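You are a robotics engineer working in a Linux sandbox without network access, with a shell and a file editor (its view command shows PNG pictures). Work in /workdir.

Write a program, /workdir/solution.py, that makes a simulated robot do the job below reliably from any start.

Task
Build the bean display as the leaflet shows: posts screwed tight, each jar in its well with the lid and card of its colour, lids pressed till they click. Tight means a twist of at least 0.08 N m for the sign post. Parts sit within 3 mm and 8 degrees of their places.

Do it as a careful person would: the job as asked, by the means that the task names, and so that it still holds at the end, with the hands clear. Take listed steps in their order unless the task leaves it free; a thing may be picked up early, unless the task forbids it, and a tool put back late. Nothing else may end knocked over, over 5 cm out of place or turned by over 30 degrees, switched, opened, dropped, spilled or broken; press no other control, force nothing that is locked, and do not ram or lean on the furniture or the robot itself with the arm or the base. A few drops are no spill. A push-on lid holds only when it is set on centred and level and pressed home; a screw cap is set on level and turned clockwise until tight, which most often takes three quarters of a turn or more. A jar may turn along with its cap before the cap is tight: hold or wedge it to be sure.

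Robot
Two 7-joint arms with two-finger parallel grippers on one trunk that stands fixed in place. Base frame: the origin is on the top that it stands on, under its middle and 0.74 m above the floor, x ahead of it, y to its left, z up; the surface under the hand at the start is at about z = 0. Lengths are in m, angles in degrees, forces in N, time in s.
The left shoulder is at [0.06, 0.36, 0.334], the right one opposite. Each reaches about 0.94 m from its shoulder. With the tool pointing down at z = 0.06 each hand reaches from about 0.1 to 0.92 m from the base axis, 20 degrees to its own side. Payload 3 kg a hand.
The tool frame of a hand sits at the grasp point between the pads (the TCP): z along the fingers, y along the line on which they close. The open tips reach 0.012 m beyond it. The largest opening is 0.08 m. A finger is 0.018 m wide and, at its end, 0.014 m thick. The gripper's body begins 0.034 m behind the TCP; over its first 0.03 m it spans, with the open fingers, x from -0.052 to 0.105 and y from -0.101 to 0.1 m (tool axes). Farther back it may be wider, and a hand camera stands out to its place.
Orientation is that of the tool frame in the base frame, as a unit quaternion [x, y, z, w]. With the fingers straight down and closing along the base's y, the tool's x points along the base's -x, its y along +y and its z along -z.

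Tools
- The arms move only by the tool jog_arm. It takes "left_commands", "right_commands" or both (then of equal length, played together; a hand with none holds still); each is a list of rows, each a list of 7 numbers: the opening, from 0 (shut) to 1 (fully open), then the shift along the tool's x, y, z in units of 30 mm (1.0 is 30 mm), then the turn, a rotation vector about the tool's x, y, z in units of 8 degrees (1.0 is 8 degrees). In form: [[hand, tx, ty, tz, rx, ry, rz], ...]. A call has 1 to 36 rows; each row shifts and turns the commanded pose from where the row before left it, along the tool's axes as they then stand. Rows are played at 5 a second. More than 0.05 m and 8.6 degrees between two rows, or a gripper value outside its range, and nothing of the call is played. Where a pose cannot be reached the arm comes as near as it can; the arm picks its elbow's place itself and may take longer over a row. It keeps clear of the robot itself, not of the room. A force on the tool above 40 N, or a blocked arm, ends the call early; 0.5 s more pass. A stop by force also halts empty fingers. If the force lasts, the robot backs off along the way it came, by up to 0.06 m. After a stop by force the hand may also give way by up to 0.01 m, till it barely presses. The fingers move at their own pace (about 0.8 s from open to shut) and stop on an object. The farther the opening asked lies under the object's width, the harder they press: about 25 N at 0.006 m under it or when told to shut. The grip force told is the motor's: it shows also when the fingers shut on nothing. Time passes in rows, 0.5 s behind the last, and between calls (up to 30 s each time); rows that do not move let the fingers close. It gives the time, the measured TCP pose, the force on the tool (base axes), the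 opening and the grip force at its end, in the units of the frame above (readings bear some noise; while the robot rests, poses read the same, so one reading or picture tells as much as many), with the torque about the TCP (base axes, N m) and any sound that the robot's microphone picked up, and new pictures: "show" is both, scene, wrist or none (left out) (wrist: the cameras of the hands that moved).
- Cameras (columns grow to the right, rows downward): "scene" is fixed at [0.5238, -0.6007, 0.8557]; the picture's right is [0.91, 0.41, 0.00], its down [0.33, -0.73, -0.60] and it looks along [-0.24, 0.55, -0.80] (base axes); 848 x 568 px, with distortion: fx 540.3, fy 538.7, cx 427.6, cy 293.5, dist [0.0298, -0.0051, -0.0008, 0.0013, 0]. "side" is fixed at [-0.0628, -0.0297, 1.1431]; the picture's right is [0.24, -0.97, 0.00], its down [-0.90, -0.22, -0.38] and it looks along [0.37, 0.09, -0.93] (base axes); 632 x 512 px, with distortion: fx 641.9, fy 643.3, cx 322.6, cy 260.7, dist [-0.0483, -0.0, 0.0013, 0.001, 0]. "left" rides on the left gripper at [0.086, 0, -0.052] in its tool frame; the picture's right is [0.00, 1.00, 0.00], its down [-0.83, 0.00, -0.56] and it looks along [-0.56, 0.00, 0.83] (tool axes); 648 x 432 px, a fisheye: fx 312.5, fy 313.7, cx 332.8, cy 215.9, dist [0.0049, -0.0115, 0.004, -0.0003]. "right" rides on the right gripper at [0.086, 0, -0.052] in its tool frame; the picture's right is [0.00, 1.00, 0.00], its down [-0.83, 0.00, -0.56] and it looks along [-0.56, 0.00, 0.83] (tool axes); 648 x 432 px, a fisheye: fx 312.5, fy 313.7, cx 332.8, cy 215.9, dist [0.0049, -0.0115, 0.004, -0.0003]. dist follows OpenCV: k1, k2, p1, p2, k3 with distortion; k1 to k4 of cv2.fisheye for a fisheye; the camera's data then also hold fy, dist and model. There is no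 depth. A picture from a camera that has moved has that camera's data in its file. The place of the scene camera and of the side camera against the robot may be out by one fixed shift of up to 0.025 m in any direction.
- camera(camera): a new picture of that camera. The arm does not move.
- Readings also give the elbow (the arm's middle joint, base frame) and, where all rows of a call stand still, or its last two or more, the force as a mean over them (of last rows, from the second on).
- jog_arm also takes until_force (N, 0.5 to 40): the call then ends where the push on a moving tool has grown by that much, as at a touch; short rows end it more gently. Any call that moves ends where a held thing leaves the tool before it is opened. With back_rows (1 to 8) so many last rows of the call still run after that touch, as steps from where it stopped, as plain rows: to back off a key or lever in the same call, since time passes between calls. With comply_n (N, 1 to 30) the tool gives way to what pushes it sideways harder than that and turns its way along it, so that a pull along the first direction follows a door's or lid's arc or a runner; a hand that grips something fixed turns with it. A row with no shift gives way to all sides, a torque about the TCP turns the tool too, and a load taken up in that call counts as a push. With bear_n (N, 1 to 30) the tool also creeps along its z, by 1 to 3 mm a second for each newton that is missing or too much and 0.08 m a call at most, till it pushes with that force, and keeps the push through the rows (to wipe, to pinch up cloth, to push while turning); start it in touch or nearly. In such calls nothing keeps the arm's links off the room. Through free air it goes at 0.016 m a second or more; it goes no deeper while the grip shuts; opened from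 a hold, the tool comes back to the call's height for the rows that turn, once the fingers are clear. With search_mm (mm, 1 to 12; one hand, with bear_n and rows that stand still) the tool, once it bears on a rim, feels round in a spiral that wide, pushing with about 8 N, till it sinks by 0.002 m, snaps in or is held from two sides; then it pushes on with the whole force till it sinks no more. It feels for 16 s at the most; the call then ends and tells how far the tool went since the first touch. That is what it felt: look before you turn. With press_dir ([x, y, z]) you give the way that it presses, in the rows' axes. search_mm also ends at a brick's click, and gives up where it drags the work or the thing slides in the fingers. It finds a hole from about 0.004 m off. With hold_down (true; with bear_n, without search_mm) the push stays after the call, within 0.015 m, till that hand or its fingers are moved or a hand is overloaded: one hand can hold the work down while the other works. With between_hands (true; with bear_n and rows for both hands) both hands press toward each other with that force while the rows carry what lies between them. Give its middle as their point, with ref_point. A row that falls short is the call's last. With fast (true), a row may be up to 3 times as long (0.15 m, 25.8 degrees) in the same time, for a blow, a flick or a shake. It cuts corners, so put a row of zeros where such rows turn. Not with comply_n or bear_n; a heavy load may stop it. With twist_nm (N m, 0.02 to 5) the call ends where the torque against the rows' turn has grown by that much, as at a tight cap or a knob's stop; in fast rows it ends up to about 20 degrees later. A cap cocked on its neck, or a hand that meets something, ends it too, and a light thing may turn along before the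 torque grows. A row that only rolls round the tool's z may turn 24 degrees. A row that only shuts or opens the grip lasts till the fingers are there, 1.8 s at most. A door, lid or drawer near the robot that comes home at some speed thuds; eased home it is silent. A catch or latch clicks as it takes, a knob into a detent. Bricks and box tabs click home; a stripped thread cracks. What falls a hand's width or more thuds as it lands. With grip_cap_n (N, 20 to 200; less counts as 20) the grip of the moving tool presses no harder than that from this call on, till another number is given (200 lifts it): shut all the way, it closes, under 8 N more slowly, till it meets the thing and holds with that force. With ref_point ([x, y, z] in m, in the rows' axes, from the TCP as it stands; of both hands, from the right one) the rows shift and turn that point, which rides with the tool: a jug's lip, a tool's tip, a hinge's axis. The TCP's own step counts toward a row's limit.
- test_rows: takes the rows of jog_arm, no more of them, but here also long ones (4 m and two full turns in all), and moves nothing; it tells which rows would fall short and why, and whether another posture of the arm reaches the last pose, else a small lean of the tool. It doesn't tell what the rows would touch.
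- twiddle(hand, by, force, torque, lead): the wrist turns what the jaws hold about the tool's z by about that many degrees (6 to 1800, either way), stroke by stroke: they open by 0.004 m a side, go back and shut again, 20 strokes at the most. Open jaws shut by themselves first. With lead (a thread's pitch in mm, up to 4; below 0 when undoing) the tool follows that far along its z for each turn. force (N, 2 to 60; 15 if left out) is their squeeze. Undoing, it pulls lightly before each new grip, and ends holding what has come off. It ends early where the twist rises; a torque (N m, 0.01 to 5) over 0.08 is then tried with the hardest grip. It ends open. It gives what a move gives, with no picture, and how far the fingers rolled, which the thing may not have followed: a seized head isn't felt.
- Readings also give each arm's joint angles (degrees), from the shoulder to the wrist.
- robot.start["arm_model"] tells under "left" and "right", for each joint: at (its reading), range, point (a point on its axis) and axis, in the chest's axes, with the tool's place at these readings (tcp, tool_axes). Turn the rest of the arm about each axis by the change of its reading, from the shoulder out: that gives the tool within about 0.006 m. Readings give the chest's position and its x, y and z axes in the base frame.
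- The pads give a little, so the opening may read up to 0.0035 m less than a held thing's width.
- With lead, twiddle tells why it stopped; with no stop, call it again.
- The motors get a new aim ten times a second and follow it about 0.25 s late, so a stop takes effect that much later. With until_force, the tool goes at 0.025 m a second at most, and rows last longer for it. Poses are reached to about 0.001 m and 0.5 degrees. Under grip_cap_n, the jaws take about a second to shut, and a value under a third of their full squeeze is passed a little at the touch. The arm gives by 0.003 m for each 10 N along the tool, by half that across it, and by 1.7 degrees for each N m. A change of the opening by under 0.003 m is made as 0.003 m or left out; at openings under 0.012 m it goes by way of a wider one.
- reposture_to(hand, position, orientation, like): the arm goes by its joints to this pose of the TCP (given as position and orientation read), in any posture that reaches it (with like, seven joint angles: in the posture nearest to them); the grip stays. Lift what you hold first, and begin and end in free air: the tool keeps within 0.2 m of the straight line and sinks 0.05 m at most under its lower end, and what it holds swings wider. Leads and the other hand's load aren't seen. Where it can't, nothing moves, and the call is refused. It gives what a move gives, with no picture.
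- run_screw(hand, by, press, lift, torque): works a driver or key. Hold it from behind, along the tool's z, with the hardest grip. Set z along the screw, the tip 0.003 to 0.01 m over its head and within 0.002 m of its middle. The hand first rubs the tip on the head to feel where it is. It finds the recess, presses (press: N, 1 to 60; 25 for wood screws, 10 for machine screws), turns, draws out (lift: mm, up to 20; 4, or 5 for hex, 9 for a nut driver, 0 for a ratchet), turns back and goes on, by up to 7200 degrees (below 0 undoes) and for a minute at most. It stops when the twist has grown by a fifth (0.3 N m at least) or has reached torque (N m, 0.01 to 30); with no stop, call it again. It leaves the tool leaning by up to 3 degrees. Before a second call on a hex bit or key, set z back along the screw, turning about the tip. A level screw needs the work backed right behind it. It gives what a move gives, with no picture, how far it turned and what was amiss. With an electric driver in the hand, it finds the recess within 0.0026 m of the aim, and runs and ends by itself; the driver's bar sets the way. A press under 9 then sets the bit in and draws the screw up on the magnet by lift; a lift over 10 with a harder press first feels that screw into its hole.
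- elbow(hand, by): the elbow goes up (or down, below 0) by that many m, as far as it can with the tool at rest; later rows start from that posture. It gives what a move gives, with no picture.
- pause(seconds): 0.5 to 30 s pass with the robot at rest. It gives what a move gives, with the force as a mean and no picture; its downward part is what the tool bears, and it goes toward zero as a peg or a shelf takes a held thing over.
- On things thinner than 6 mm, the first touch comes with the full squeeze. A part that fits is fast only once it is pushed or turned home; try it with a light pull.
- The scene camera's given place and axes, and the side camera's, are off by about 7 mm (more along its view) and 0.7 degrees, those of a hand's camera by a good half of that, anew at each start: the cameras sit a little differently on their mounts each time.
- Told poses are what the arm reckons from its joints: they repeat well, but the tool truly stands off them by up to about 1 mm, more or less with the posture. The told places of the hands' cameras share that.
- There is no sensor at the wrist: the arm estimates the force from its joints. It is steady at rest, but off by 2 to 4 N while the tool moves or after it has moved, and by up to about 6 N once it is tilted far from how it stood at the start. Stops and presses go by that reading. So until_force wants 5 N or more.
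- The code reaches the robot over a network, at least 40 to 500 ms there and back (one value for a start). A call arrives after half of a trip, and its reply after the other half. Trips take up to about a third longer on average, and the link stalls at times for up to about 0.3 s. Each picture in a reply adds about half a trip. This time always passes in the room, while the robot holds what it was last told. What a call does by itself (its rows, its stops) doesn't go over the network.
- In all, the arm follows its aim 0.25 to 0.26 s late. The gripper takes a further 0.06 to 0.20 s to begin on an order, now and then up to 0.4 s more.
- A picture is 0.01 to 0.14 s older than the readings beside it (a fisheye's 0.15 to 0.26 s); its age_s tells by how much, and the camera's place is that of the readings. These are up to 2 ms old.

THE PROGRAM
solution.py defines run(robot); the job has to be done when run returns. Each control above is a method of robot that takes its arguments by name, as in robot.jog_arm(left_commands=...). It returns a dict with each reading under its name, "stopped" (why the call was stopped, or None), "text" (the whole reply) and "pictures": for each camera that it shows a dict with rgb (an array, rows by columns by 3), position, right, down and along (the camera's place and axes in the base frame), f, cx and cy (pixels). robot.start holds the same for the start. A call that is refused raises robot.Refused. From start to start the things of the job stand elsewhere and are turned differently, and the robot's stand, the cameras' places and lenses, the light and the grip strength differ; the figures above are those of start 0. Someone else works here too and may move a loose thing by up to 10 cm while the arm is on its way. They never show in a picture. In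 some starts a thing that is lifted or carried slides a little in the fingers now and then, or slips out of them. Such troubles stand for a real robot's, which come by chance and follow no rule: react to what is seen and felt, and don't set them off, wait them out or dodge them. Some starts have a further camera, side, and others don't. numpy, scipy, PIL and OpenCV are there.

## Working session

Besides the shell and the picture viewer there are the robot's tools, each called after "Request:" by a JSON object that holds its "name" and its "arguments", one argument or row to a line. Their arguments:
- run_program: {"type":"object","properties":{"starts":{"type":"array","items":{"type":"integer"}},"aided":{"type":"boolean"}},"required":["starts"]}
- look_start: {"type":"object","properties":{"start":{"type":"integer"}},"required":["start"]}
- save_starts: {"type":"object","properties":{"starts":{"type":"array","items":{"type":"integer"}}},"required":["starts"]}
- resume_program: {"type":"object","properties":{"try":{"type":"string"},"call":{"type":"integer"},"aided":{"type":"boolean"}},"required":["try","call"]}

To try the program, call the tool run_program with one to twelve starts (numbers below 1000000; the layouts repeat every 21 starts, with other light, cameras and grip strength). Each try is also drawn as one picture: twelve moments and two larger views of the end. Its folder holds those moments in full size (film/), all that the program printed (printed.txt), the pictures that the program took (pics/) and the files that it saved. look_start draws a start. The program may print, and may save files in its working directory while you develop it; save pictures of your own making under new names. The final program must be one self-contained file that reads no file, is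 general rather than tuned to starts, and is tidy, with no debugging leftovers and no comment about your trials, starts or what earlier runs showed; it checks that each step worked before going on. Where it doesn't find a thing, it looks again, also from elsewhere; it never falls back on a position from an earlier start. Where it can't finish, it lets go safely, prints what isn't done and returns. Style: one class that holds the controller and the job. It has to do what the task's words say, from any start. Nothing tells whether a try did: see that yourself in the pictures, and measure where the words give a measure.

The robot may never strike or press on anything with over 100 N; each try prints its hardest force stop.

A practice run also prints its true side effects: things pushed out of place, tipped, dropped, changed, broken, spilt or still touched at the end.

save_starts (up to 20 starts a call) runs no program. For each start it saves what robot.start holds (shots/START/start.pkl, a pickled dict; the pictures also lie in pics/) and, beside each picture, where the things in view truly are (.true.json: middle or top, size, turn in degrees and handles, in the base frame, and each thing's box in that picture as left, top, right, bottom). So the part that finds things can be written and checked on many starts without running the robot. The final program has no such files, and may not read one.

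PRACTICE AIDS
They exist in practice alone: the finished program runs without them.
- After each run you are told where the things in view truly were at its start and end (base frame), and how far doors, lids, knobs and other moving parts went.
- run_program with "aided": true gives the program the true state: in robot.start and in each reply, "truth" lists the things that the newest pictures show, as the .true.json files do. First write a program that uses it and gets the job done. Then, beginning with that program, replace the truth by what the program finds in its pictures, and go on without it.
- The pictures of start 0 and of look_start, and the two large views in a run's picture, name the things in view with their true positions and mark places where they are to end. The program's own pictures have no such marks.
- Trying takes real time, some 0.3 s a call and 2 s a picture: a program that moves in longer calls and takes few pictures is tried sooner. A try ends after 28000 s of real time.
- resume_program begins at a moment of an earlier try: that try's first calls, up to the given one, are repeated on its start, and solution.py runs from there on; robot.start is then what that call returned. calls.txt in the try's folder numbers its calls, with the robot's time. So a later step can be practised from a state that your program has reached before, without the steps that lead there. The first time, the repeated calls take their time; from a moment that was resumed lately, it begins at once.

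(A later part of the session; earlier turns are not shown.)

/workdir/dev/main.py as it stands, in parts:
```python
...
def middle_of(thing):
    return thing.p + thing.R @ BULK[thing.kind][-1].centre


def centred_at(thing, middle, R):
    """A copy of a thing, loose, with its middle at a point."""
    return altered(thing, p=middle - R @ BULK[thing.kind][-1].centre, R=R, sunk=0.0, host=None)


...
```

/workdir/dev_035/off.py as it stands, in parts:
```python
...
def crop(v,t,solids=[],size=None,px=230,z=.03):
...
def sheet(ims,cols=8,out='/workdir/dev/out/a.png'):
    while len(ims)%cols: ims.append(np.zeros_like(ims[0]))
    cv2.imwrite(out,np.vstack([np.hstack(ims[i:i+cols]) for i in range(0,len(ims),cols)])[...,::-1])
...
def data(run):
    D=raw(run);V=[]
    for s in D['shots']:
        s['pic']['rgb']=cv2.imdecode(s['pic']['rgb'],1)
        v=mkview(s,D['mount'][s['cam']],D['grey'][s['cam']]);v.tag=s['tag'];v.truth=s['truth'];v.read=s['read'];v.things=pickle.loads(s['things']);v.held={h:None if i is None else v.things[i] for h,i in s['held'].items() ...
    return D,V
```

```bash
cd /workdir/dev; python3 - <<'E'
from off import *
D,V=data('058_start72');ims=[]
for i in (5,6,7,8,35,36,37,38):
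    v=V[i];t=[t for t in v.things if t.kind=='lid' and t.colour=='red'][0]
    ims+=[crop(v,t,size=.06,px=300,z=-.007)]
for i in (5,6,7,8):
    v=V[i];t=[t for t in v.things if t.kind=='lid' and t.colour=='red'][0]
    ims+=[crop(v,centred_at(t,middle_of(t),np.eye(3)),size=.06,px=300,z=.007)]
sheet(ims,4)
E
grep -n '"lid"' p2_vision.py; sed -n '/^def ring/,/^OUTLINES/p' p2_vision.py | head -60; sed -n '/^def showing/,/^def fit/p' p2_vision.py
```

```text
86:    "lid": round_edges([(LID_RADIUS, 0, "own"), (LID_RADIUS, LID_HEIGHT, "own"), (0, LID_HEIGHT, None)], 48),
327:SPOTS = {"jar": ("own", 0.03, 1e-4, 3e-3, 0.0), "lid": ("own", 0.011, 7e-4, 4e-3, 0.0),
331:ENDS = {"jar": ((0.058, 0.003), 0.015), "lid": ((0.0, LID_HEIGHT), 0.022)}
def showing(view, thing, solids):
    """Which samples of a thing's outline a view shows, and how many it would if nothing were in the way."""
    outline = OUTLINES[thing.kind]
    toward = unit((view.p - thing.p) @ thing.R - outline.point)
    rows = np.flatnonzero(((outline.own * toward).sum(1) > GLARE.get(thing.kind, 0))
                          & ((outline.other * toward).sum(1) <= 0) & (outline.point[:, 2] >= thing.sunk))
    points = outline.point[rows] @ thing.R.T + thing.p
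    return rows[in_frame(view, project(view, points)) & ~hidden(view.p, points, view.solids + solids)], len(rows)


def find_edges(view, thing, rows, reach):
    """How far from the outline's samples, in pixels, the picture has their edges, and how surely."""
    outline = OUTLINES[thing.kind]
    points = outline.point[rows] @ thing.R.T + thing.p
    pixels = project(view, points)
    slopes = (project(view, points[:, None] + 1e-4 * np.eye(3)) - pixels[:, None]) / 1e-4
    along = unit(np.einsum("ni,nij->nj", outline.tangent[rows] @ thing.R.T, slopes))
    across = along[:, ::-1] * [-1, 1]
    steps = np.arange(-2 * np.ceil(reach) - 6, 2 * np.ceil(reach) + 7) / 2
    line = pixels[:, None] + steps[:, None] * across[:, None]
    profile = sum(sample(view.rgb, line + shift * along[:, None]) for shift in (-0.7, 0, 0.7)) / (3 * view.grey)
    change = 2 * gaussian_filter1d(profile, 1.6, axis=1, order=1)
    strength = np.linalg.norm(change, axis=2)
    brightening = change.sum(2) / (profile.sum(2) + 30)
    fitting = ramp(-brightening, 0.01, 0.06)
    for paint in set(outline.paint[rows]) - {"shade"}:
        these = outline.paint[rows] == paint
        likeness = sample(view.maps[thing.colour if paint == "own" else paint], line[these]) / 255
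        inside, outside = np.roll(likeness, 3, 1), np.roll(likeness, -5, 1)
        fitting[these] = (ramp(inside, 0.1, 0.4) * ramp(brightening[these], 0.01, 0.06) if paint in DARKER
                          else ramp(inside - outside, 0.05, 0.6))
    peak = (strength >= np.roll(strength, 1, 1)) & (strength > np.roll(strength, -1, 1)) & (np.abs(steps) <= reach)
    fitting *= peak * ramp(strength, 2, 5)
    best = (fitting * np.sqrt(strength) * np.exp(-(steps / reach) ** 2)).argmax(1).clip(1, len(steps) - 2)
    before, at, after = (strength[np.arange(len(rows)), best + shift] for shift in (-1, 0, 1))
    offset = steps[best] + np.clip(0.25 * (before - after) / np.minimum(before - 2 * at + after, -1e-6), -0.5, 0.5)
    pull = np.einsum("nij,nj->ni", slopes, across)
    return offset, fitting[np.arange(len(rows)), best], np.c_[pull, np.radians(np.cross(points - thing.p, pull))]


def fit(views, thing, freedom, error, solids):
```

View /workdir/dev/out/a.png

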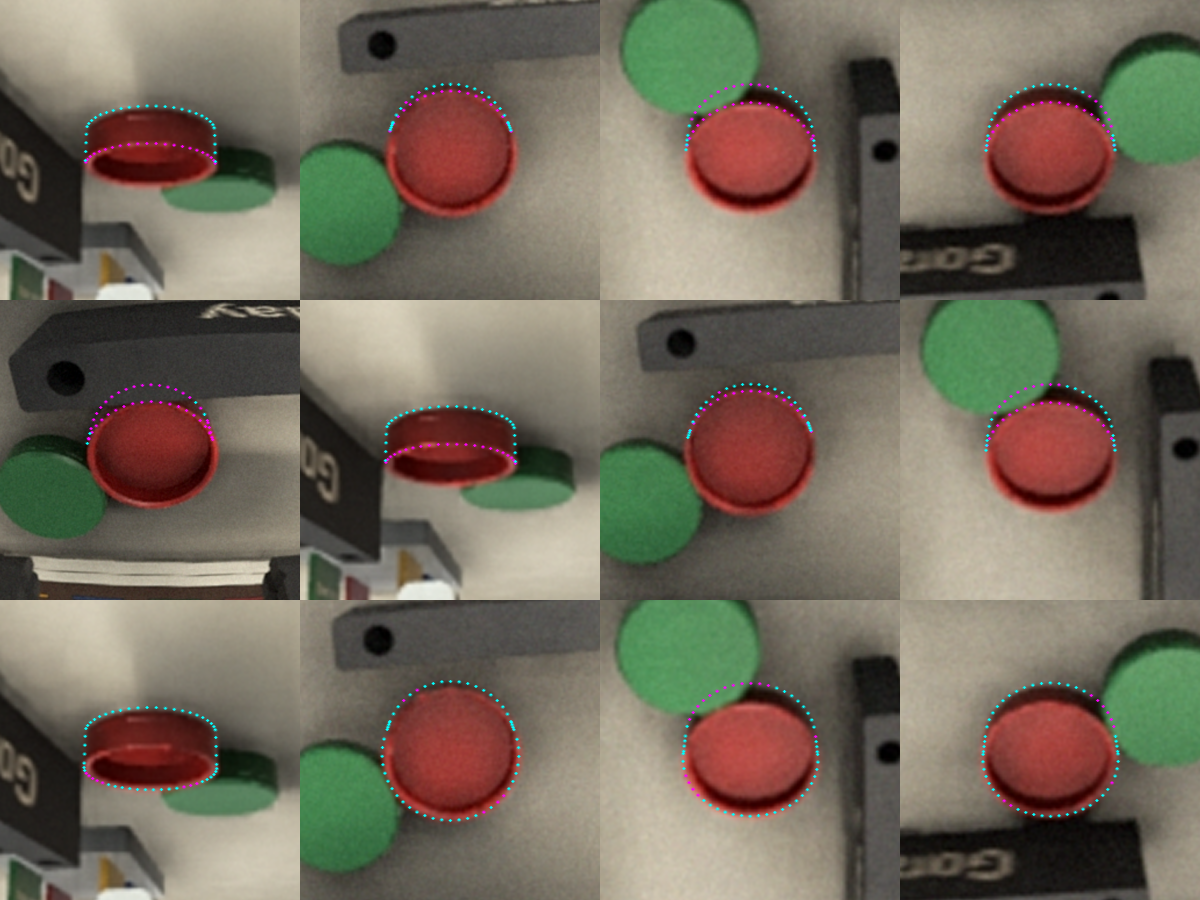

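```bash
cd /workdir/dev; wc -l p*.py; sed -n 1,200p p2_vision.py
```

```text
   487 p1_geom.py
   479 p2_vision.py
   284 p3_motion.py
   183 p4_look.py
    94 p5_plan.py
   361 p6_handle.py
   396 p7_job.py
     4 p9_run.py
    21 plantest.py
  2309 total


# ---------------------------------------------------------------------------------------- outlines
# An outline has a row for each sample of an edge: its point, the way out of its face, that face's
# normal and the next face's. The edge shows where only the first of the two faces is seen.

def edge(paint, point, outward, own, other):
    return paint, np.hstack(np.broadcast_arrays(*np.atleast_2d(point, outward, own, other)))


def round_edges(profile, count=36, x=0.0, y=0.0):
    """The edges of a turned shape; each of its corners (radius, height) names the paint from there on."""
    corners = np.array([corner[:2] for corner in profile])
    paints = [corner[2] for corner in profile]
    along = unit(np.diff(corners, axis=0))
    normals = along[:, ::-1] * [1, -1]
    angles, half_step, axis = np.arange(count) * 360 / count, 180 / count, np.array([x, y, 0])

    def ring(v, turn=0.0):
        return spin(UP, angles + turn) @ [v[0], 0, v[1]]

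    edges = []
    for i, paint in enumerate(paints[:-1]):
        for corner, j, sign in ((i, i - 1, -1), (i + 1, i + 1, 1)):
            if paint and corners[corner, 0] > 0:
                other = normals[j] if 0 <= j < len(normals) and paints[j] == paint else -normals[i]
                edges.append(edge(paint, axis + ring(corners[corner]), ring(sign * along[i]),
                                  ring(normals[i]), ring(other)))
        samples = int(np.ceil(abs(corners[i + 1, 1] - corners[i, 1]) / 0.004)) if paint else 0
        for share in (np.arange(samples) + 0.5) / max(samples, 1):
            point = axis + ring(corners[i] + share * (corners[i + 1] - corners[i]))
            edges += [edge(paint, point, ring([1, 0], sign * 90), ring(normals[i], -sign * half_step),
                           ring(normals[i], sign * half_step)) for sign in (-1, 1)]
    return edges


def rim_points(half, way, spacing):
    """Points along the side of a rectangle that lies in the given direction."""
    along = half * (1 - np.abs(way))
    count = int(np.clip(2 * np.linalg.norm(along) / spacing, 3, 30))
    return half * way + along * (1.7 * (np.arange(count)[:, None] + 0.5) / count - 0.85)


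def box_edges(paint, half, spacing=0.005):
    half, ways = np.array(half), np.vstack([np.eye(3), -np.eye(3)])
    return [edge(paint, half * (UP + own) + rim_points(half * (1 - np.abs(own)), way, spacing), way, own, way)
            for own in ways for way in ways if own @ way == 0]


def hollow_edges(x, y, z, radius, count, deep=True):
    """The rim of a hole; of a shallow one only the part behind which its shaded wall is seen."""
    radial = spin(UP, np.arange(count) * 360 / count) @ EX
    return [edge("shade", [x, y, z] + radius * radial, -radial, UP, -UP if deep else radial + 0.12 * UP)]


def base_edges():
    edges = box_edges("wood", [*BASE_HALF, BASE_TOP / 2], 0.01)
    for way in (EX, EY, -EX, -EY):
        edges.append(edge("shade", BASE_TOP * UP + rim_points(np.r_[BASE_HALF, 0], way, 0.01),
                          way, UP, 0.1 * UP - way))
        edges += [edge("shade", [SLOT_X, y, BASE_TOP] + rim_points(np.r_[SLOT_HALF, 0], way, 0.008), -way, UP, -UP)
                  for y in STATIONS]
    for y in STATIONS:
        edges += hollow_edges(WELL_X, y, BASE_TOP, WELL_RADIUS, 36, deep=False)
    return edges + [rim for y in (HOLE_Y, -HOLE_Y) for rim in hollow_edges(HOLE_X, y, BASE_TOP, HOLE_RADIUS, 10)]


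def outline_of(edges):
    rows = np.vstack([rows for _, rows in edges])
    point, outward, own, other = np.split(rows, 4, axis=1)
    return Record(point=point, tangent=unit(np.cross(own, outward)), own=own, other=other,
                  paint=np.concatenate([[paint] * len(rows) for paint, rows in edges]))


DOME = [(FINIAL_RADIUS * np.cos(a), FINIAL_HEIGHT + FINIAL_RADIUS * (np.sin(a) - 1), "brass")
        for a in np.radians([0, 15, 30, 45, 60, 75])]
PIN_PROFILE = [(PIN_RADIUS, WOOD, "brass"), (PIN_RADIUS, WOOD + PIN - CHAMFER, "brass"),
               (PIN_RADIUS - CHAMFER, WOOD + PIN, "brass"), (0, WOOD + PIN, None)]
# The paint "own" stands for a thing's own colour.
OUTLINES = {kind: outline_of(edges) for kind, edges in {
    "base": base_edges(),
    "post": [rim for rim in round_edges([(WOOD_RADIUS, 0, "timber"), (WOOD_RADIUS, WOOD, None)], 20)
             if rim[1][0, 2] != WOOD] + round_edges(PIN_PROFILE, 32),
    "pin": round_edges([(PIN_RADIUS, WOOD + 2 * SIGN_HALF[2], "brass"), *PIN_PROFILE[1:]], 24),
    "jar": round_edges([(JAR_RADIUS, LABEL[0], "own"), (JAR_RADIUS, LABEL[1], None)], 48),
    "lid": round_edges([(LID_RADIUS, 0, "own"), (LID_RADIUS, LID_HEIGHT, "own"), (0, LID_HEIGHT, None)], 48),
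    "finial": round_edges([(0, 0, "brass"), (FINIAL_RADIUS, 0, "brass"), *DOME, (0, FINIAL_HEIGHT, None)], 24),
    "card": box_edges("own", CARD_HALF, 0.004),
    "sign": box_edges("dark", SIGN_HALF) + [rim for y in (HOLE_Y, -HOLE_Y) for rim in
                                            hollow_edges(0, y, 2 * SIGN_HALF[2], SIGN_HOLE_RADIUS, 16)],
    "disc": round_edges([(DISC_RADIUS, 0, "own"), (0, 0, None)], 24),
}.items()}
# A label's colour fades where the cosine at which it is seen is under this.
GLARE = {"jar": 0.25}
# For each paint: the middle and half width of its hue, and its least saturation.
PAINTS = {"red": (358, 13, 0.40), "green": (125, 43, 0.20), "blue": (219, 20, 0.35),
          "yellow": (44, 11, 0.50), "brass": (42, 11, 0.45), "wood": (20, 13, 0.17), "timber": (20, 15, 0.15)}
# These paints are told from what lies behind them by being darker.
DARKER = ("dark", "timber")


# ---------------------------------------------------------------------------------------- pictures

def project(view, points):
    q = (points - view.p) @ view.R
    radius = np.hypot(q[..., 0], q[..., 1]) + 1e-12
    angle = np.arctan2(radius, q[..., 2])
    return q[..., :2] * (angle * np.polyval(view.lens, angle ** 2) / radius)[..., None] * view.focal + view.centre


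def rays_through(view, pixels):
    flat = (pixels - view.centre) / view.focal
    angle = radius = np.linalg.norm(flat, axis=-1, keepdims=True)
    for _ in range(5):
        angle = radius / np.polyval(view.lens, angle ** 2)
    return np.concatenate([unit(flat) * np.sin(angle), np.cos(angle)], -1) @ view.R.T


def sample(image, pixels):
    return cv2.remap(image, pixels.astype(np.float32), None, cv2.INTER_LINEAR).astype(np.float32)


def ramp(value, low, high):
    return np.clip((value - low) / (high - low), 0, 1)


def paint_maps(rgb):
    """For each paint, how much each pixel of a picture without colour cast looks like it, from 0 to 255."""
    hue, saturation, value = cv2.split(cv2.cvtColor(cv2.GaussianBlur(rgb, (0, 0), 0.7), cv2.COLOR_RGB2HSV))
    around = cv2.resize(cv2.medianBlur(np.minimum(value[::4, ::4], 255).astype(np.uint8), 51), value.shape[::-1])
    maps = {"dark": ramp(value / (around + 1.0), 0.85, 0.4) * ramp(saturation, 0.42, 0.3)}
    for paint, (middle, width, least) in PAINTS.items():
        depth = 0.45 * ramp(saturation, 0.1, 0.17) + 0.55 * ramp(saturation, 0.75 * least, 1.25 * least)
        maps[paint] = ramp(np.abs((hue - middle + 180) % 360 - 180), width + 3, width - 3) * depth * ramp(value, 8, 16)
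    return {paint: np.rint(255 * likeness).astype(np.uint8) for paint, likeness in maps.items()}


def hidden(eye, points, solids):
    """Which points lie behind one of the solids."""
    if not solids:
        return np.zeros(len(points), bool)
    bodies = stacked(solids)
    half, rounding = bodies.half, bodies.rounding
    origin, ray = (eye - bodies.centre) @ bodies.R, (points - eye) @ bodies.R + 1e-9
    ends = (np.array([-half, half]) - origin) / ray
    enter, leave = ends.min(0).max(-1), ends.max(0).min(-1)
    square = (ray[..., :2] ** 2).sum(-1)
    nearest = -(origin * ray)[..., :2].sum(-1) / square
    reach = np.hypot(half[..., 0] - rounding, half[..., 1] - rounding) + rounding
    inside = (reach ** 2 - ((origin + nearest[..., None] * ray)[..., :2] ** 2).sum(-1)) / square
    chord = np.sqrt(np.maximum(inside, 0))
    enter, leave = np.maximum(enter, nearest - chord), np.minimum(leave, nearest + chord)
    return ((enter < leave) & (leave > 0) & (enter < 1 - 0.002 / np.linalg.norm(ray, axis=-1))).any(0)


def hand_solids(width):
    """What the gripper hides from its own camera, in the tool frame."""
    return [solid([0, 0, -0.07], [0.033, 0.11, 0.037])] + [piece for side in (-1, 1) for piece in (
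        solid([0, side * (width / 2 + 0.008), 0.003], [0.0105, 0.009, 0.0105]),
        solid([0, side * (width / 2 + 0.015), -0.021], [0.012, 0.015, 0.016]))]


# What else of it the other hand's camera cannot see through.
HAND_FITTINGS = [solid([-0.042, 0, -0.061], [0.013, 0.018, 0.02]), solid([0.072, 0, -0.068], [0.04, 0.016, 0.025]),
                 cylinder(0.047, -0.17, -0.1)]


def in_frame(view, pixels, margin=4):
    size = np.array(view.rgb.shape[1::-1])
    return (((pixels > margin) & (pixels < size - 1 - margin)).all(-1)
            & (np.linalg.norm(pixels - view.centre, axis=-1) < view.focal[0] - margin))


def showing(view, thing, solids):
    """Which samples of a thing's outline a view shows, and how many it would if nothing were in the way."""
    outline = OUTLINES[thing.kind]
    toward = unit((view.p - thing.p) @ thing.R - outline.point)
    rows = np.flatnonzero(((outline.own * toward).sum(1) > GLARE.get(thing.kind, 0))
                          & ((outline.other * toward).sum(1) <= 0) & (outline.point[:, 2] >= thing.sunk))
    points = outline.point[rows] @ thing.R.T + thing.p
    return rows[in_frame(view, project(view, points)) & ~hidden(view.p, points, view.solids + solids)], len(rows)


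def find_edges(view, thing, rows, reach):
    """How far from the outline's samples, in pixels, the picture has their edges, and how surely."""
    outline = OUTLINES[thing.kind]
    points = outline.point[rows] @ thing.R.T + thing.p
    pixels = project(view, points)
    slopes = (project(view, points[:, None] + 1e-4 * np.eye(3)) - pixels[:, None]) / 1e-4
    along = unit(np.einsum("ni,nij->nj", outline.tangent[rows] @ thing.R.T, slopes))
    across = along[:, ::-1] * [-1, 1]
    steps = np.arange(-2 * np.ceil(reach) - 6, 2 * np.ceil(reach) + 7) / 2
    line = pixels[:, None] + steps[:, None] * across[:, None]
    profile = sum(sample(view.rgb, line + shift * along[:, None]) for shift in (-0.7, 0, 0.7)) / (3 * view.grey)
    change = 2 * gaussian_filter1d(profile, 1.6, axis=1, order=1)
    strength = np.linalg.norm(change, axis=2)
    brightening = change.sum(2) / (profile.sum(2) + 30)
    fitting = ramp(-brightening, 0.01, 0.06)
    for paint in set(outline.paint[rows]) - {"shade"}:
        these = outline.paint[rows] == paint
```

```bash
cd /workdir; cat dev/build.sh dev/re.sh
```

```text
#!/bin/bash
# build.sh [experiment.py]  (experiment gets dev/e_head.py in front)
cd /workdir; cat dev/p[0-8]_*.py > dev/main.py
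if [ -n "$1" ]; then cat dev/main.py dev/e_head.py dev/e_lib.py $1 > solution.py; else cat dev/main.py dev/p9_*.py > solution.py 2>/dev/null; fi
python3 -m py_compile solution.py
#!/bin/bash
# re.sh RUN CKPT KIND [COLOUR to relocate first]
cd /workdir; cat > dev/exp.py <<P
def run(robot):
    def f(b):
        try:
            b.readings.update(robot.start);b.aim={h:b.pose(h) for h in HANDS};b.opening={h:b.width(h) for h in HANDS};b.trail={h:[] for h in HANDS};b.watcher=None;b.drops={}
            for t in b.all_of('$3'):
                if t.colour=='$4': b.relocate(t)
            b.do_step('$3');print('DONE')
        finally:
            b.withdraw()
    guarded(robot,f)
P
dev/res.sh $1 $2 dev/exp.py
```

```bash
cd /workdir/dev; sed -n 200,479p p2_vision.py
```

```text
        these = outline.paint[rows] == paint
        likeness = sample(view.maps[thing.colour if paint == "own" else paint], line[these]) / 255
        inside, outside = np.roll(likeness, 3, 1), np.roll(likeness, -5, 1)
        fitting[these] = (ramp(inside, 0.1, 0.4) * ramp(brightening[these], 0.01, 0.06) if paint in DARKER
                          else ramp(inside - outside, 0.05, 0.6))
    peak = (strength >= np.roll(strength, 1, 1)) & (strength > np.roll(strength, -1, 1)) & (np.abs(steps) <= reach)
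    fitting *= peak * ramp(strength, 2, 5)
    best = (fitting * np.sqrt(strength) * np.exp(-(steps / reach) ** 2)).argmax(1).clip(1, len(steps) - 2)
    before, at, after = (strength[np.arange(len(rows)), best + shift] for shift in (-1, 0, 1))
    offset = steps[best] + np.clip(0.25 * (before - after) / np.minimum(before - 2 * at + after, -1e-6), -0.5, 0.5)
    pull = np.einsum("nij,nj->ni", slopes, across)
    return offset, fitting[np.arange(len(rows)), best], np.c_[pull, np.radians(np.cross(points - thing.p, pull))]


def fit(views, thing, freedom, error, solids):
    """A copy of a thing that may be off by some error, moved so that its outline lies on the pictures' edges.

    Each row of freedom is a likely shift and turn. The copy's match is the share that was found of its
    outline's samples in sight, and its cover how many whole outlines those make.
    """
    thing = altered(thing)
    moved = np.zeros(len(freedom))
    widest = np.array([max(4.0, error * view.focal[0] / np.linalg.norm(thing.p - view.p)) for view in views])
    for reaches in np.geomspace(widest, 2, 4 + (widest > 12).any()):
        shown = [(view, *showing(view, thing, solids)) for view in views]
        found = [(*find_edges(view, thing, rows, reach), np.full(len(rows), reach))
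                 for (view, rows, _), reach in zip(shown, reaches) if len(rows) > 5]
        if not found:
            return altered(thing, match=0.0, cover=0.0, samples=0)
        offset, sure, pull, reach = (np.concatenate(column) for column in zip(*found))
        pull, step = pull @ freedom.T, np.zeros(len(freedom))
        for share in (0.6, 0.4, 0.25, 0.2):
            weight = sure / (1 + ((offset - pull @ step) / share / reach) ** 2) / (reach / 2) ** 2
            step = np.linalg.solve((pull.T * weight) @ pull + np.eye(len(freedom)), pull.T @ (weight * offset) - moved)
        moved += step
        thing.p, thing.R = thing.p + step @ freedom[:, :3], turn_matrix(step @ freedom[:, 3:]) @ thing.R
        thing.match = np.mean(sure * ramp(np.abs(offset - pull @ step), 2.2, 1.0))
        thing.cover, thing.samples = sum(len(rows) / max(whole, 1) for _, rows, whole in shown), len(sure)
    return thing


def certainty(thing):
    return thing.match * thing.cover / (thing.cover + 0.3)


def support(thing):
    """The evidence for a fitted pose: samples that were found count for it, and those that were not against."""
    return (thing.match - 0.4) * thing.samples


def free(*spreads):
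    """The freedom of a pose whose six parts may be off by so much."""
    return np.diag(spreads)[np.flatnonzero(spreads)]


def sliding(thing, spread):
    """The freedom of a thing on the table."""
    turns = thing.kind in ("card", "sign", "base") or thing.kind in STEPS and abs(thing.R[2, 2]) < 0.9
    return free(spread, spread, 0, 0, 0, 1000 * spread * turns)


def pivoting(thing, pivot, shifts, turns):
    """The freedom of a thing that may be shifted so, and turned so about a point."""
    return np.vstack([np.c_[shifts, 0 * shifts], np.c_[np.radians(np.cross(turns, thing.p - pivot)), turns]])


# ----------------------------------------------------------------------------------------- finding

def mounted(view, mount):
    """Puts a view where its camera truly is: off the told place by the mount's shift and turn."""
    view.p, view.R = view.told_p + view.told_R @ mount[:3], view.told_R @ turn_matrix(mount[3:])
    return view


def find_bar(views, kind, paint, half, height):
    """The long flat-topped thing whose top best fills with a paint while its surroundings don't."""
    cell = 0.004
    grid = [0.0, -0.75, height] + cell * np.moveaxis(np.mgrid[:165, :375, :1], 0, -1)[:, :, 0]
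    total, count = np.log(0.1), 1.0
    for view in views:
        pixels = project(view, grid)
        seen = in_frame(view, pixels) & (np.linalg.norm(grid - view.p, axis=-1) < 0.6)
        seen[seen] = ~hidden(view.p, grid[seen], view.solids[:5])
        total, count = total + seen * np.log(0.1 + sample(view.maps[paint], pixels) / 255), count + seen
    likeness = np.exp(total / count).astype(np.float32)
    offsets = cell * np.moveaxis(np.mgrid[-55:56, -55:56], 0, -1)
    best = (-np.inf,)
    for yaw in range(-40, 41, 2):
        local = np.abs(offsets @ spin(UP, yaw)[:2, :2])
        inner, outer = (local < half).all(-1), (local < np.add(half, 0.02)).all(-1)
        kernel = inner / inner.sum() - 0.5 * (outer & ~inner) / (outer & ~inner).sum()
        _, score, _, (column, row) = cv2.minMaxLoc(cv2.filter2D(likeness, -1, kernel, borderType=cv2.BORDER_CONSTANT))
        best = max(best, (score, yaw, row, column))
    return part(kind, grid[best[2], best[3]] * [1, 1, 0], spin(UP, best[1]))


def find_table_edge(views):
    """Where the table ends behind the robot: the line across it along which the views change most."""
    grid = np.moveaxis(np.mgrid[-0.25:-0.02:0.001, -0.7:0.7:0.01, :1], 0, -1)[:, :, 0]
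    total, count = 0.0, 20.0
    for view in views:
        pixels = project(view, grid)
        seen = in_frame(view, pixels, 8) & (np.linalg.norm(grid - view.p, axis=-1) < 0.7)
        seen[seen] = ~hidden(view.p, grid[seen], view.solids)
        change = np.linalg.norm(gaussian_filter1d(sample(view.rgb, pixels), 1.5, axis=0, order=1), axis=2)
        total, count = total + (seen * np.sqrt(change)).sum(1), count + seen.sum(1)
    return grid[np.argmax(total / count), 0, 0]


def solve_mount(views, sightings):
    """The camera's mount, and the base's pose, that best explain where the views showed the base."""
    def misfit(x):
        top, R = x[6:9] + BASE_TOP * UP, spin(UP, x[9])
        errors = [x[:3] / 0.008, x[3:6] / 0.8, [x[8] / 0.0007]]
        for view, seen in zip(views, sightings):
            turn = view.told_R @ turn_matrix(x[3:6]) @ view.R.T
            place = view.told_p + view.told_R @ x[:3] + turn @ (seen.p + BASE_TOP * seen.R[:, 2] - view.p)
            errors += [(place - top) / 0.0005, turn_vector(turn @ seen.R @ R.T) / [0.15, 0.3, 0.08]]
        return np.concatenate(errors)

    guess = np.r_[np.zeros(6), sightings[0].p, heading(sightings[0].R)]
    x = least_squares(misfit, guess, x_scale=[0.005] * 3 + [1] * 3 + [0.005] * 3 + [1], loss="soft_l1").x
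    return x[:6], x[6:9], spin(UP, x[9])


# How each kind is spotted: its paint, the height of the paint's middle, the paint's least and greatest
# area, and the height at which the kind stands.
SPOTS = {"jar": ("own", 0.03, 1e-4, 3e-3, 0.0), "lid": ("own", 0.011, 7e-4, 4e-3, 0.0),
         "card": ("own", 0.033, 8e-5, 4e-3, RACK_FLOOR), "finial": ("brass", 0.014, 1.2e-4, 1e-3, 0.0),
         "post": ("brass", 0.148, 3e-5, 9e-4, HOLDER_TOP), "disc": ("own", DISC_HEIGHT, 1e-4, 9e-4, DISC_HEIGHT)}
# The kinds with one open end: the heights of that and of the other end, and the radius of what shows there.
ENDS = {"jar": ((0.058, 0.003), 0.015), "lid": ((0.0, LID_HEIGHT), 0.022)}
# From the middle outward, an open end's brightness varies by more than this share.
UNEVEN = 0.14


def patches(view, kind, colour):
    """The rays to the patches of a kind's paint, and how near and how far each may be for its size."""
    paint, _, least, greatest, _ = SPOTS[kind]
    mask = view.maps[colour if paint == "own" else paint] > 127
    _, _, blobs, middles = cv2.connectedComponentsWithStats(mask.astype(np.uint8))
    ranges = view.focal[0] * np.sqrt([least, greatest] / blobs[1:, [cv2.CC_STAT_AREA]])
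    rays = rays_through(view, middles[1:])
    return [(ray, near, min(far, 0.62)) for ray, (near, far) in zip(rays, ranges) if near < 0.62]


def spot(view, kind, colour, solids):
    """All that may be a standing thing of this kind and colour in one view."""
    _, height, _, _, floor = SPOTS[kind]
    found = []
    for ray, near, far in patches(view, kind, colour):
        away = (height - view.p[2]) / min(ray[2], -0.05)
        p = view.p + away * ray
        if near < away < far and -0.06 < p[0] < 0.7:
            p = np.r_[p[:2] + (kind == "jar") * 0.7 * JAR_RADIUS * unit(ray[:2]), floor]
            guess = part(kind, p, spin(EY, LEAFLET_LEAN - 90) if kind == "disc" else np.eye(3), colour)
            found.append(fit([view], guess, sliding(guess, 0.015), 0.014, solids))
    return [thing for thing in found if thing.match > 0.45 and thing.cover > 0.4]


def nearest_views(views, point, count):
    views = sorted(views, key=lambda view: np.linalg.norm(view.p - point) + 1 - in_frame(view, project(view, point)))
    return [view for view in views[:count] if np.linalg.norm(view.p - point) < 0.6] or views[:1]


def search(views, kind, colour, solids):
    """The places where the views agree that a thing of this kind and colour stands, the surest first."""
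    if kind == "sign":
        rough = find_bar(views, "sign", "dark", SIGN_HALF[:2], 2 * SIGN_HALF[2])
        spotted = [altered(rough, p=rough.p + shift * rough.R[:, 0]) for shift in (0, 0.009, -0.009, 0.018, -0.018)]
    else:
        spotted = [thing for view in views for thing in spot(view, kind, colour, solids)]
    tried, found = [], []
    for thing in sorted(spotted, key=certainty, reverse=True):
        if all(np.linalg.norm(thing.p - other.p) > 0.005 for other in tried + found) and len(found) < 8:
            tried.append(thing)
            found.append(fit(nearest_views(views, thing.p, 12), thing, sliding(thing, 0.005), 0.005, solids))
    found.sort(key=certainty, reverse=True)
    return [t for i, t in enumerate(found) if all(np.linalg.norm(t.p - other.p) > 0.018 for other in found[:i])]


def crossings(views, thing, known):
    """The points, clear of the known solids, where most rays to patches of a thing's paint meet."""
    rays = [(view.p, *patch) for view in views for patch in patches(view, thing.kind, thing.colour)]
    points = np.zeros((0, 3))
    for (eye, ray, near, far), (eye_b, ray_b, near_b, far_b) in itertools.combinations(rays, 2):
        if ray @ ray_b < 0.97:
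            along, along_b, miss = np.linalg.solve(np.c_[ray, -ray_b, unit(np.cross(ray, ray_b))], eye_b - eye)
            point = (eye + along * ray + eye_b + along_b * ray_b) / 2
            if near < along < far and near_b < along_b < far_b and abs(miss) < 0.012 and -0.008 < point[2] < 0.2:
                points = np.vstack([points, point])
    points, chosen = points[gap_to(known, points[:, None], np.zeros(1)) > 0.003], []
    while len(points) and len(chosen) < 3:
        together = np.linalg.norm(points[:, None] - points, axis=-1) < 0.02
        cluster = together[together.sum(1).argmax()]
        chosen.append(np.median(points[cluster], 0))
        points = points[~cluster]
    return chosen


def attitudes(kind):
    """The ways in which a thing may lie, some 20 degrees apart; of two that look alike, only one."""
    tips = range(0, 181 if kind in ("post", "finial") else 91, 18)
    return [spin(UP, turn) @ spin(EY, tip) @ spin(UP, roll) for tip in tips
            for turn in np.linspace(0, 360, 1 + round(17 * np.sin(np.radians(tip))), endpoint=False)
            for roll in range(0, 180, 30 if kind == "card" else 180)]


def search_fallen(views, thing, solids, known):
    """The poses, in any attitude, that the views agree on for a thing."""
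    def tumbled(near, guess, error):
        freedom = pivoting(guess, middle_of(guess), error * np.eye(3), 1000 * error * np.eye(3))
        return fit(near, guess, freedom, error, solids)

    if thing.kind == "sign":
        rough = find_bar(views, "sign", "dark", SIGN_HALF[:0:-1], 2 * SIGN_HALF[0])
        points = [rough.p + SIGN_HALF[0] * UP + shift * rough.R[:, 0] for shift in (0, 0.01, -0.01)]
        turns = [rough.R @ spin(EY, tip) for tip in (70, 90, 110)]
    else:
        points, turns = crossings(views, thing, known), attitudes(thing.kind)
    for point in points:
        near = nearest_views(views, point, 6)
        guesses = [guess for guess in (centred_at(thing, np.maximum(point, [-1, -1, 0.002]), R) for R in turns)
                   if (OUTLINES[thing.kind].point @ guess.R[2]).min() + guess.p[2] > -0.016]
        coarse = sorted((tumbled(near[:3], guess, 0.013) for guess in guesses), key=support)
        seen = max((tumbled(near, guess, 0.006) for guess in coarse[-6:]), key=support)
        if thing.kind not in ("card", "sign"):
            seen.R = spin(UP, bearing(seen.R)) @ spin(EY, lean(seen.R))
        upward = max(np.vstack([np.eye(3), -np.eye(3)]), key=seen.R[2].dot)
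        flat = laid(seen, middle_of(seen), levelled(seen.R, upward))
        flat = max((fit(near, altered(flat, p=flat.p + floor * UP), sliding(flat, 0.005), 0.005, solids)
                    for floor in (0, HOLDER_TOP, BASE_TOP)), key=support)
        yield flat if flat.match > seen.match - 0.1 else seen


def openness(views, thing, solids):
    """How much the views speak for a thing's open end being where its pose has it; zero if no end shows."""
    (heights, radius), vote = ENDS[thing.kind], 0.0
    spokes = np.linspace(0.5, 1, 7)[:, None, None] * radius * (spin(UP, range(0, 360, 20)) @ EX)
    for view, (sign, height) in itertools.product(views, zip((1, -1), heights)):
        centre = thing.p + height * thing.R[:, 2]
        points, toward = centre + spokes @ thing.R.T, view.p - centre
        pixels = project(view, points)
        if (unit(centre - middle_of(thing)) @ unit(toward) > 0.35 and np.linalg.norm(toward) < 0.4
                and in_frame(view, pixels).all() and not hidden(view.p, points[-1], view.solids + solids).any()):
            light = sample(view.rgb, pixels).sum(2) + 15
            vote += sign * np.log(0.01 + np.median(np.ptp(light, axis=0)) / light.mean() / UNEVEN)
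    return vote


def lettering(views, card, solids):
    """How much the views speak for a card's name being at the top of its pose; zero if no face shows."""
    band, vote = np.moveaxis(np.mgrid[:1, -0.018:0.018:0.001, 0.005:0.016:0.001], 0, -1)[0], 0.0
    for view in views:
        facing = unit(view.p - middle_of(card)) @ card.R[:, 0]
        middle = middle_of(card) + np.sign(facing) * CARD_HALF[0] * card.R[:, 0]
        points = (middle + np.array([band, -band]) @ card.R.T).reshape(2, -1, 3)
        pixels = project(view, points)
        seen = np.all([in_frame(view, some) & ~hidden(view.p, half, view.solids + solids)
                       for some, half in zip(pixels, points)], 0)
        if abs(facing) > 0.35 and np.linalg.norm(view.p - middle) < 0.4 and seen.mean() > 0.4:
            upper, lower = sample(view.rgb, pixels)[:, seen].std(1).sum(1)
            vote += np.log((upper + 1) / (lower + 1))
    return vote


def right_way_up(views, seen, was, solids):
    """A fitted pose, turned over if its outline was taken end for end; None while that cannot be told.

    A sign topples away from where it was, and a card that leans mostly has its top up.
    """
    if seen.kind in ENDS:
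        vote = openness(views, seen, solids)
    elif seen.kind == "card":
        vote = lettering(views, seen, solids) + round(2 * seen.R[2, 2])
    elif seen.kind == "sign" and is_fallen(seen):
        vote = seen.R[:2, 2] @ (middle_of(seen) - was.p)[:2] + 1e-9
    else:
        vote = 1
    return seen if vote > 0 else centred_at(seen, middle_of(seen), seen.R @ spin(EY, 180)) if vote else None
```

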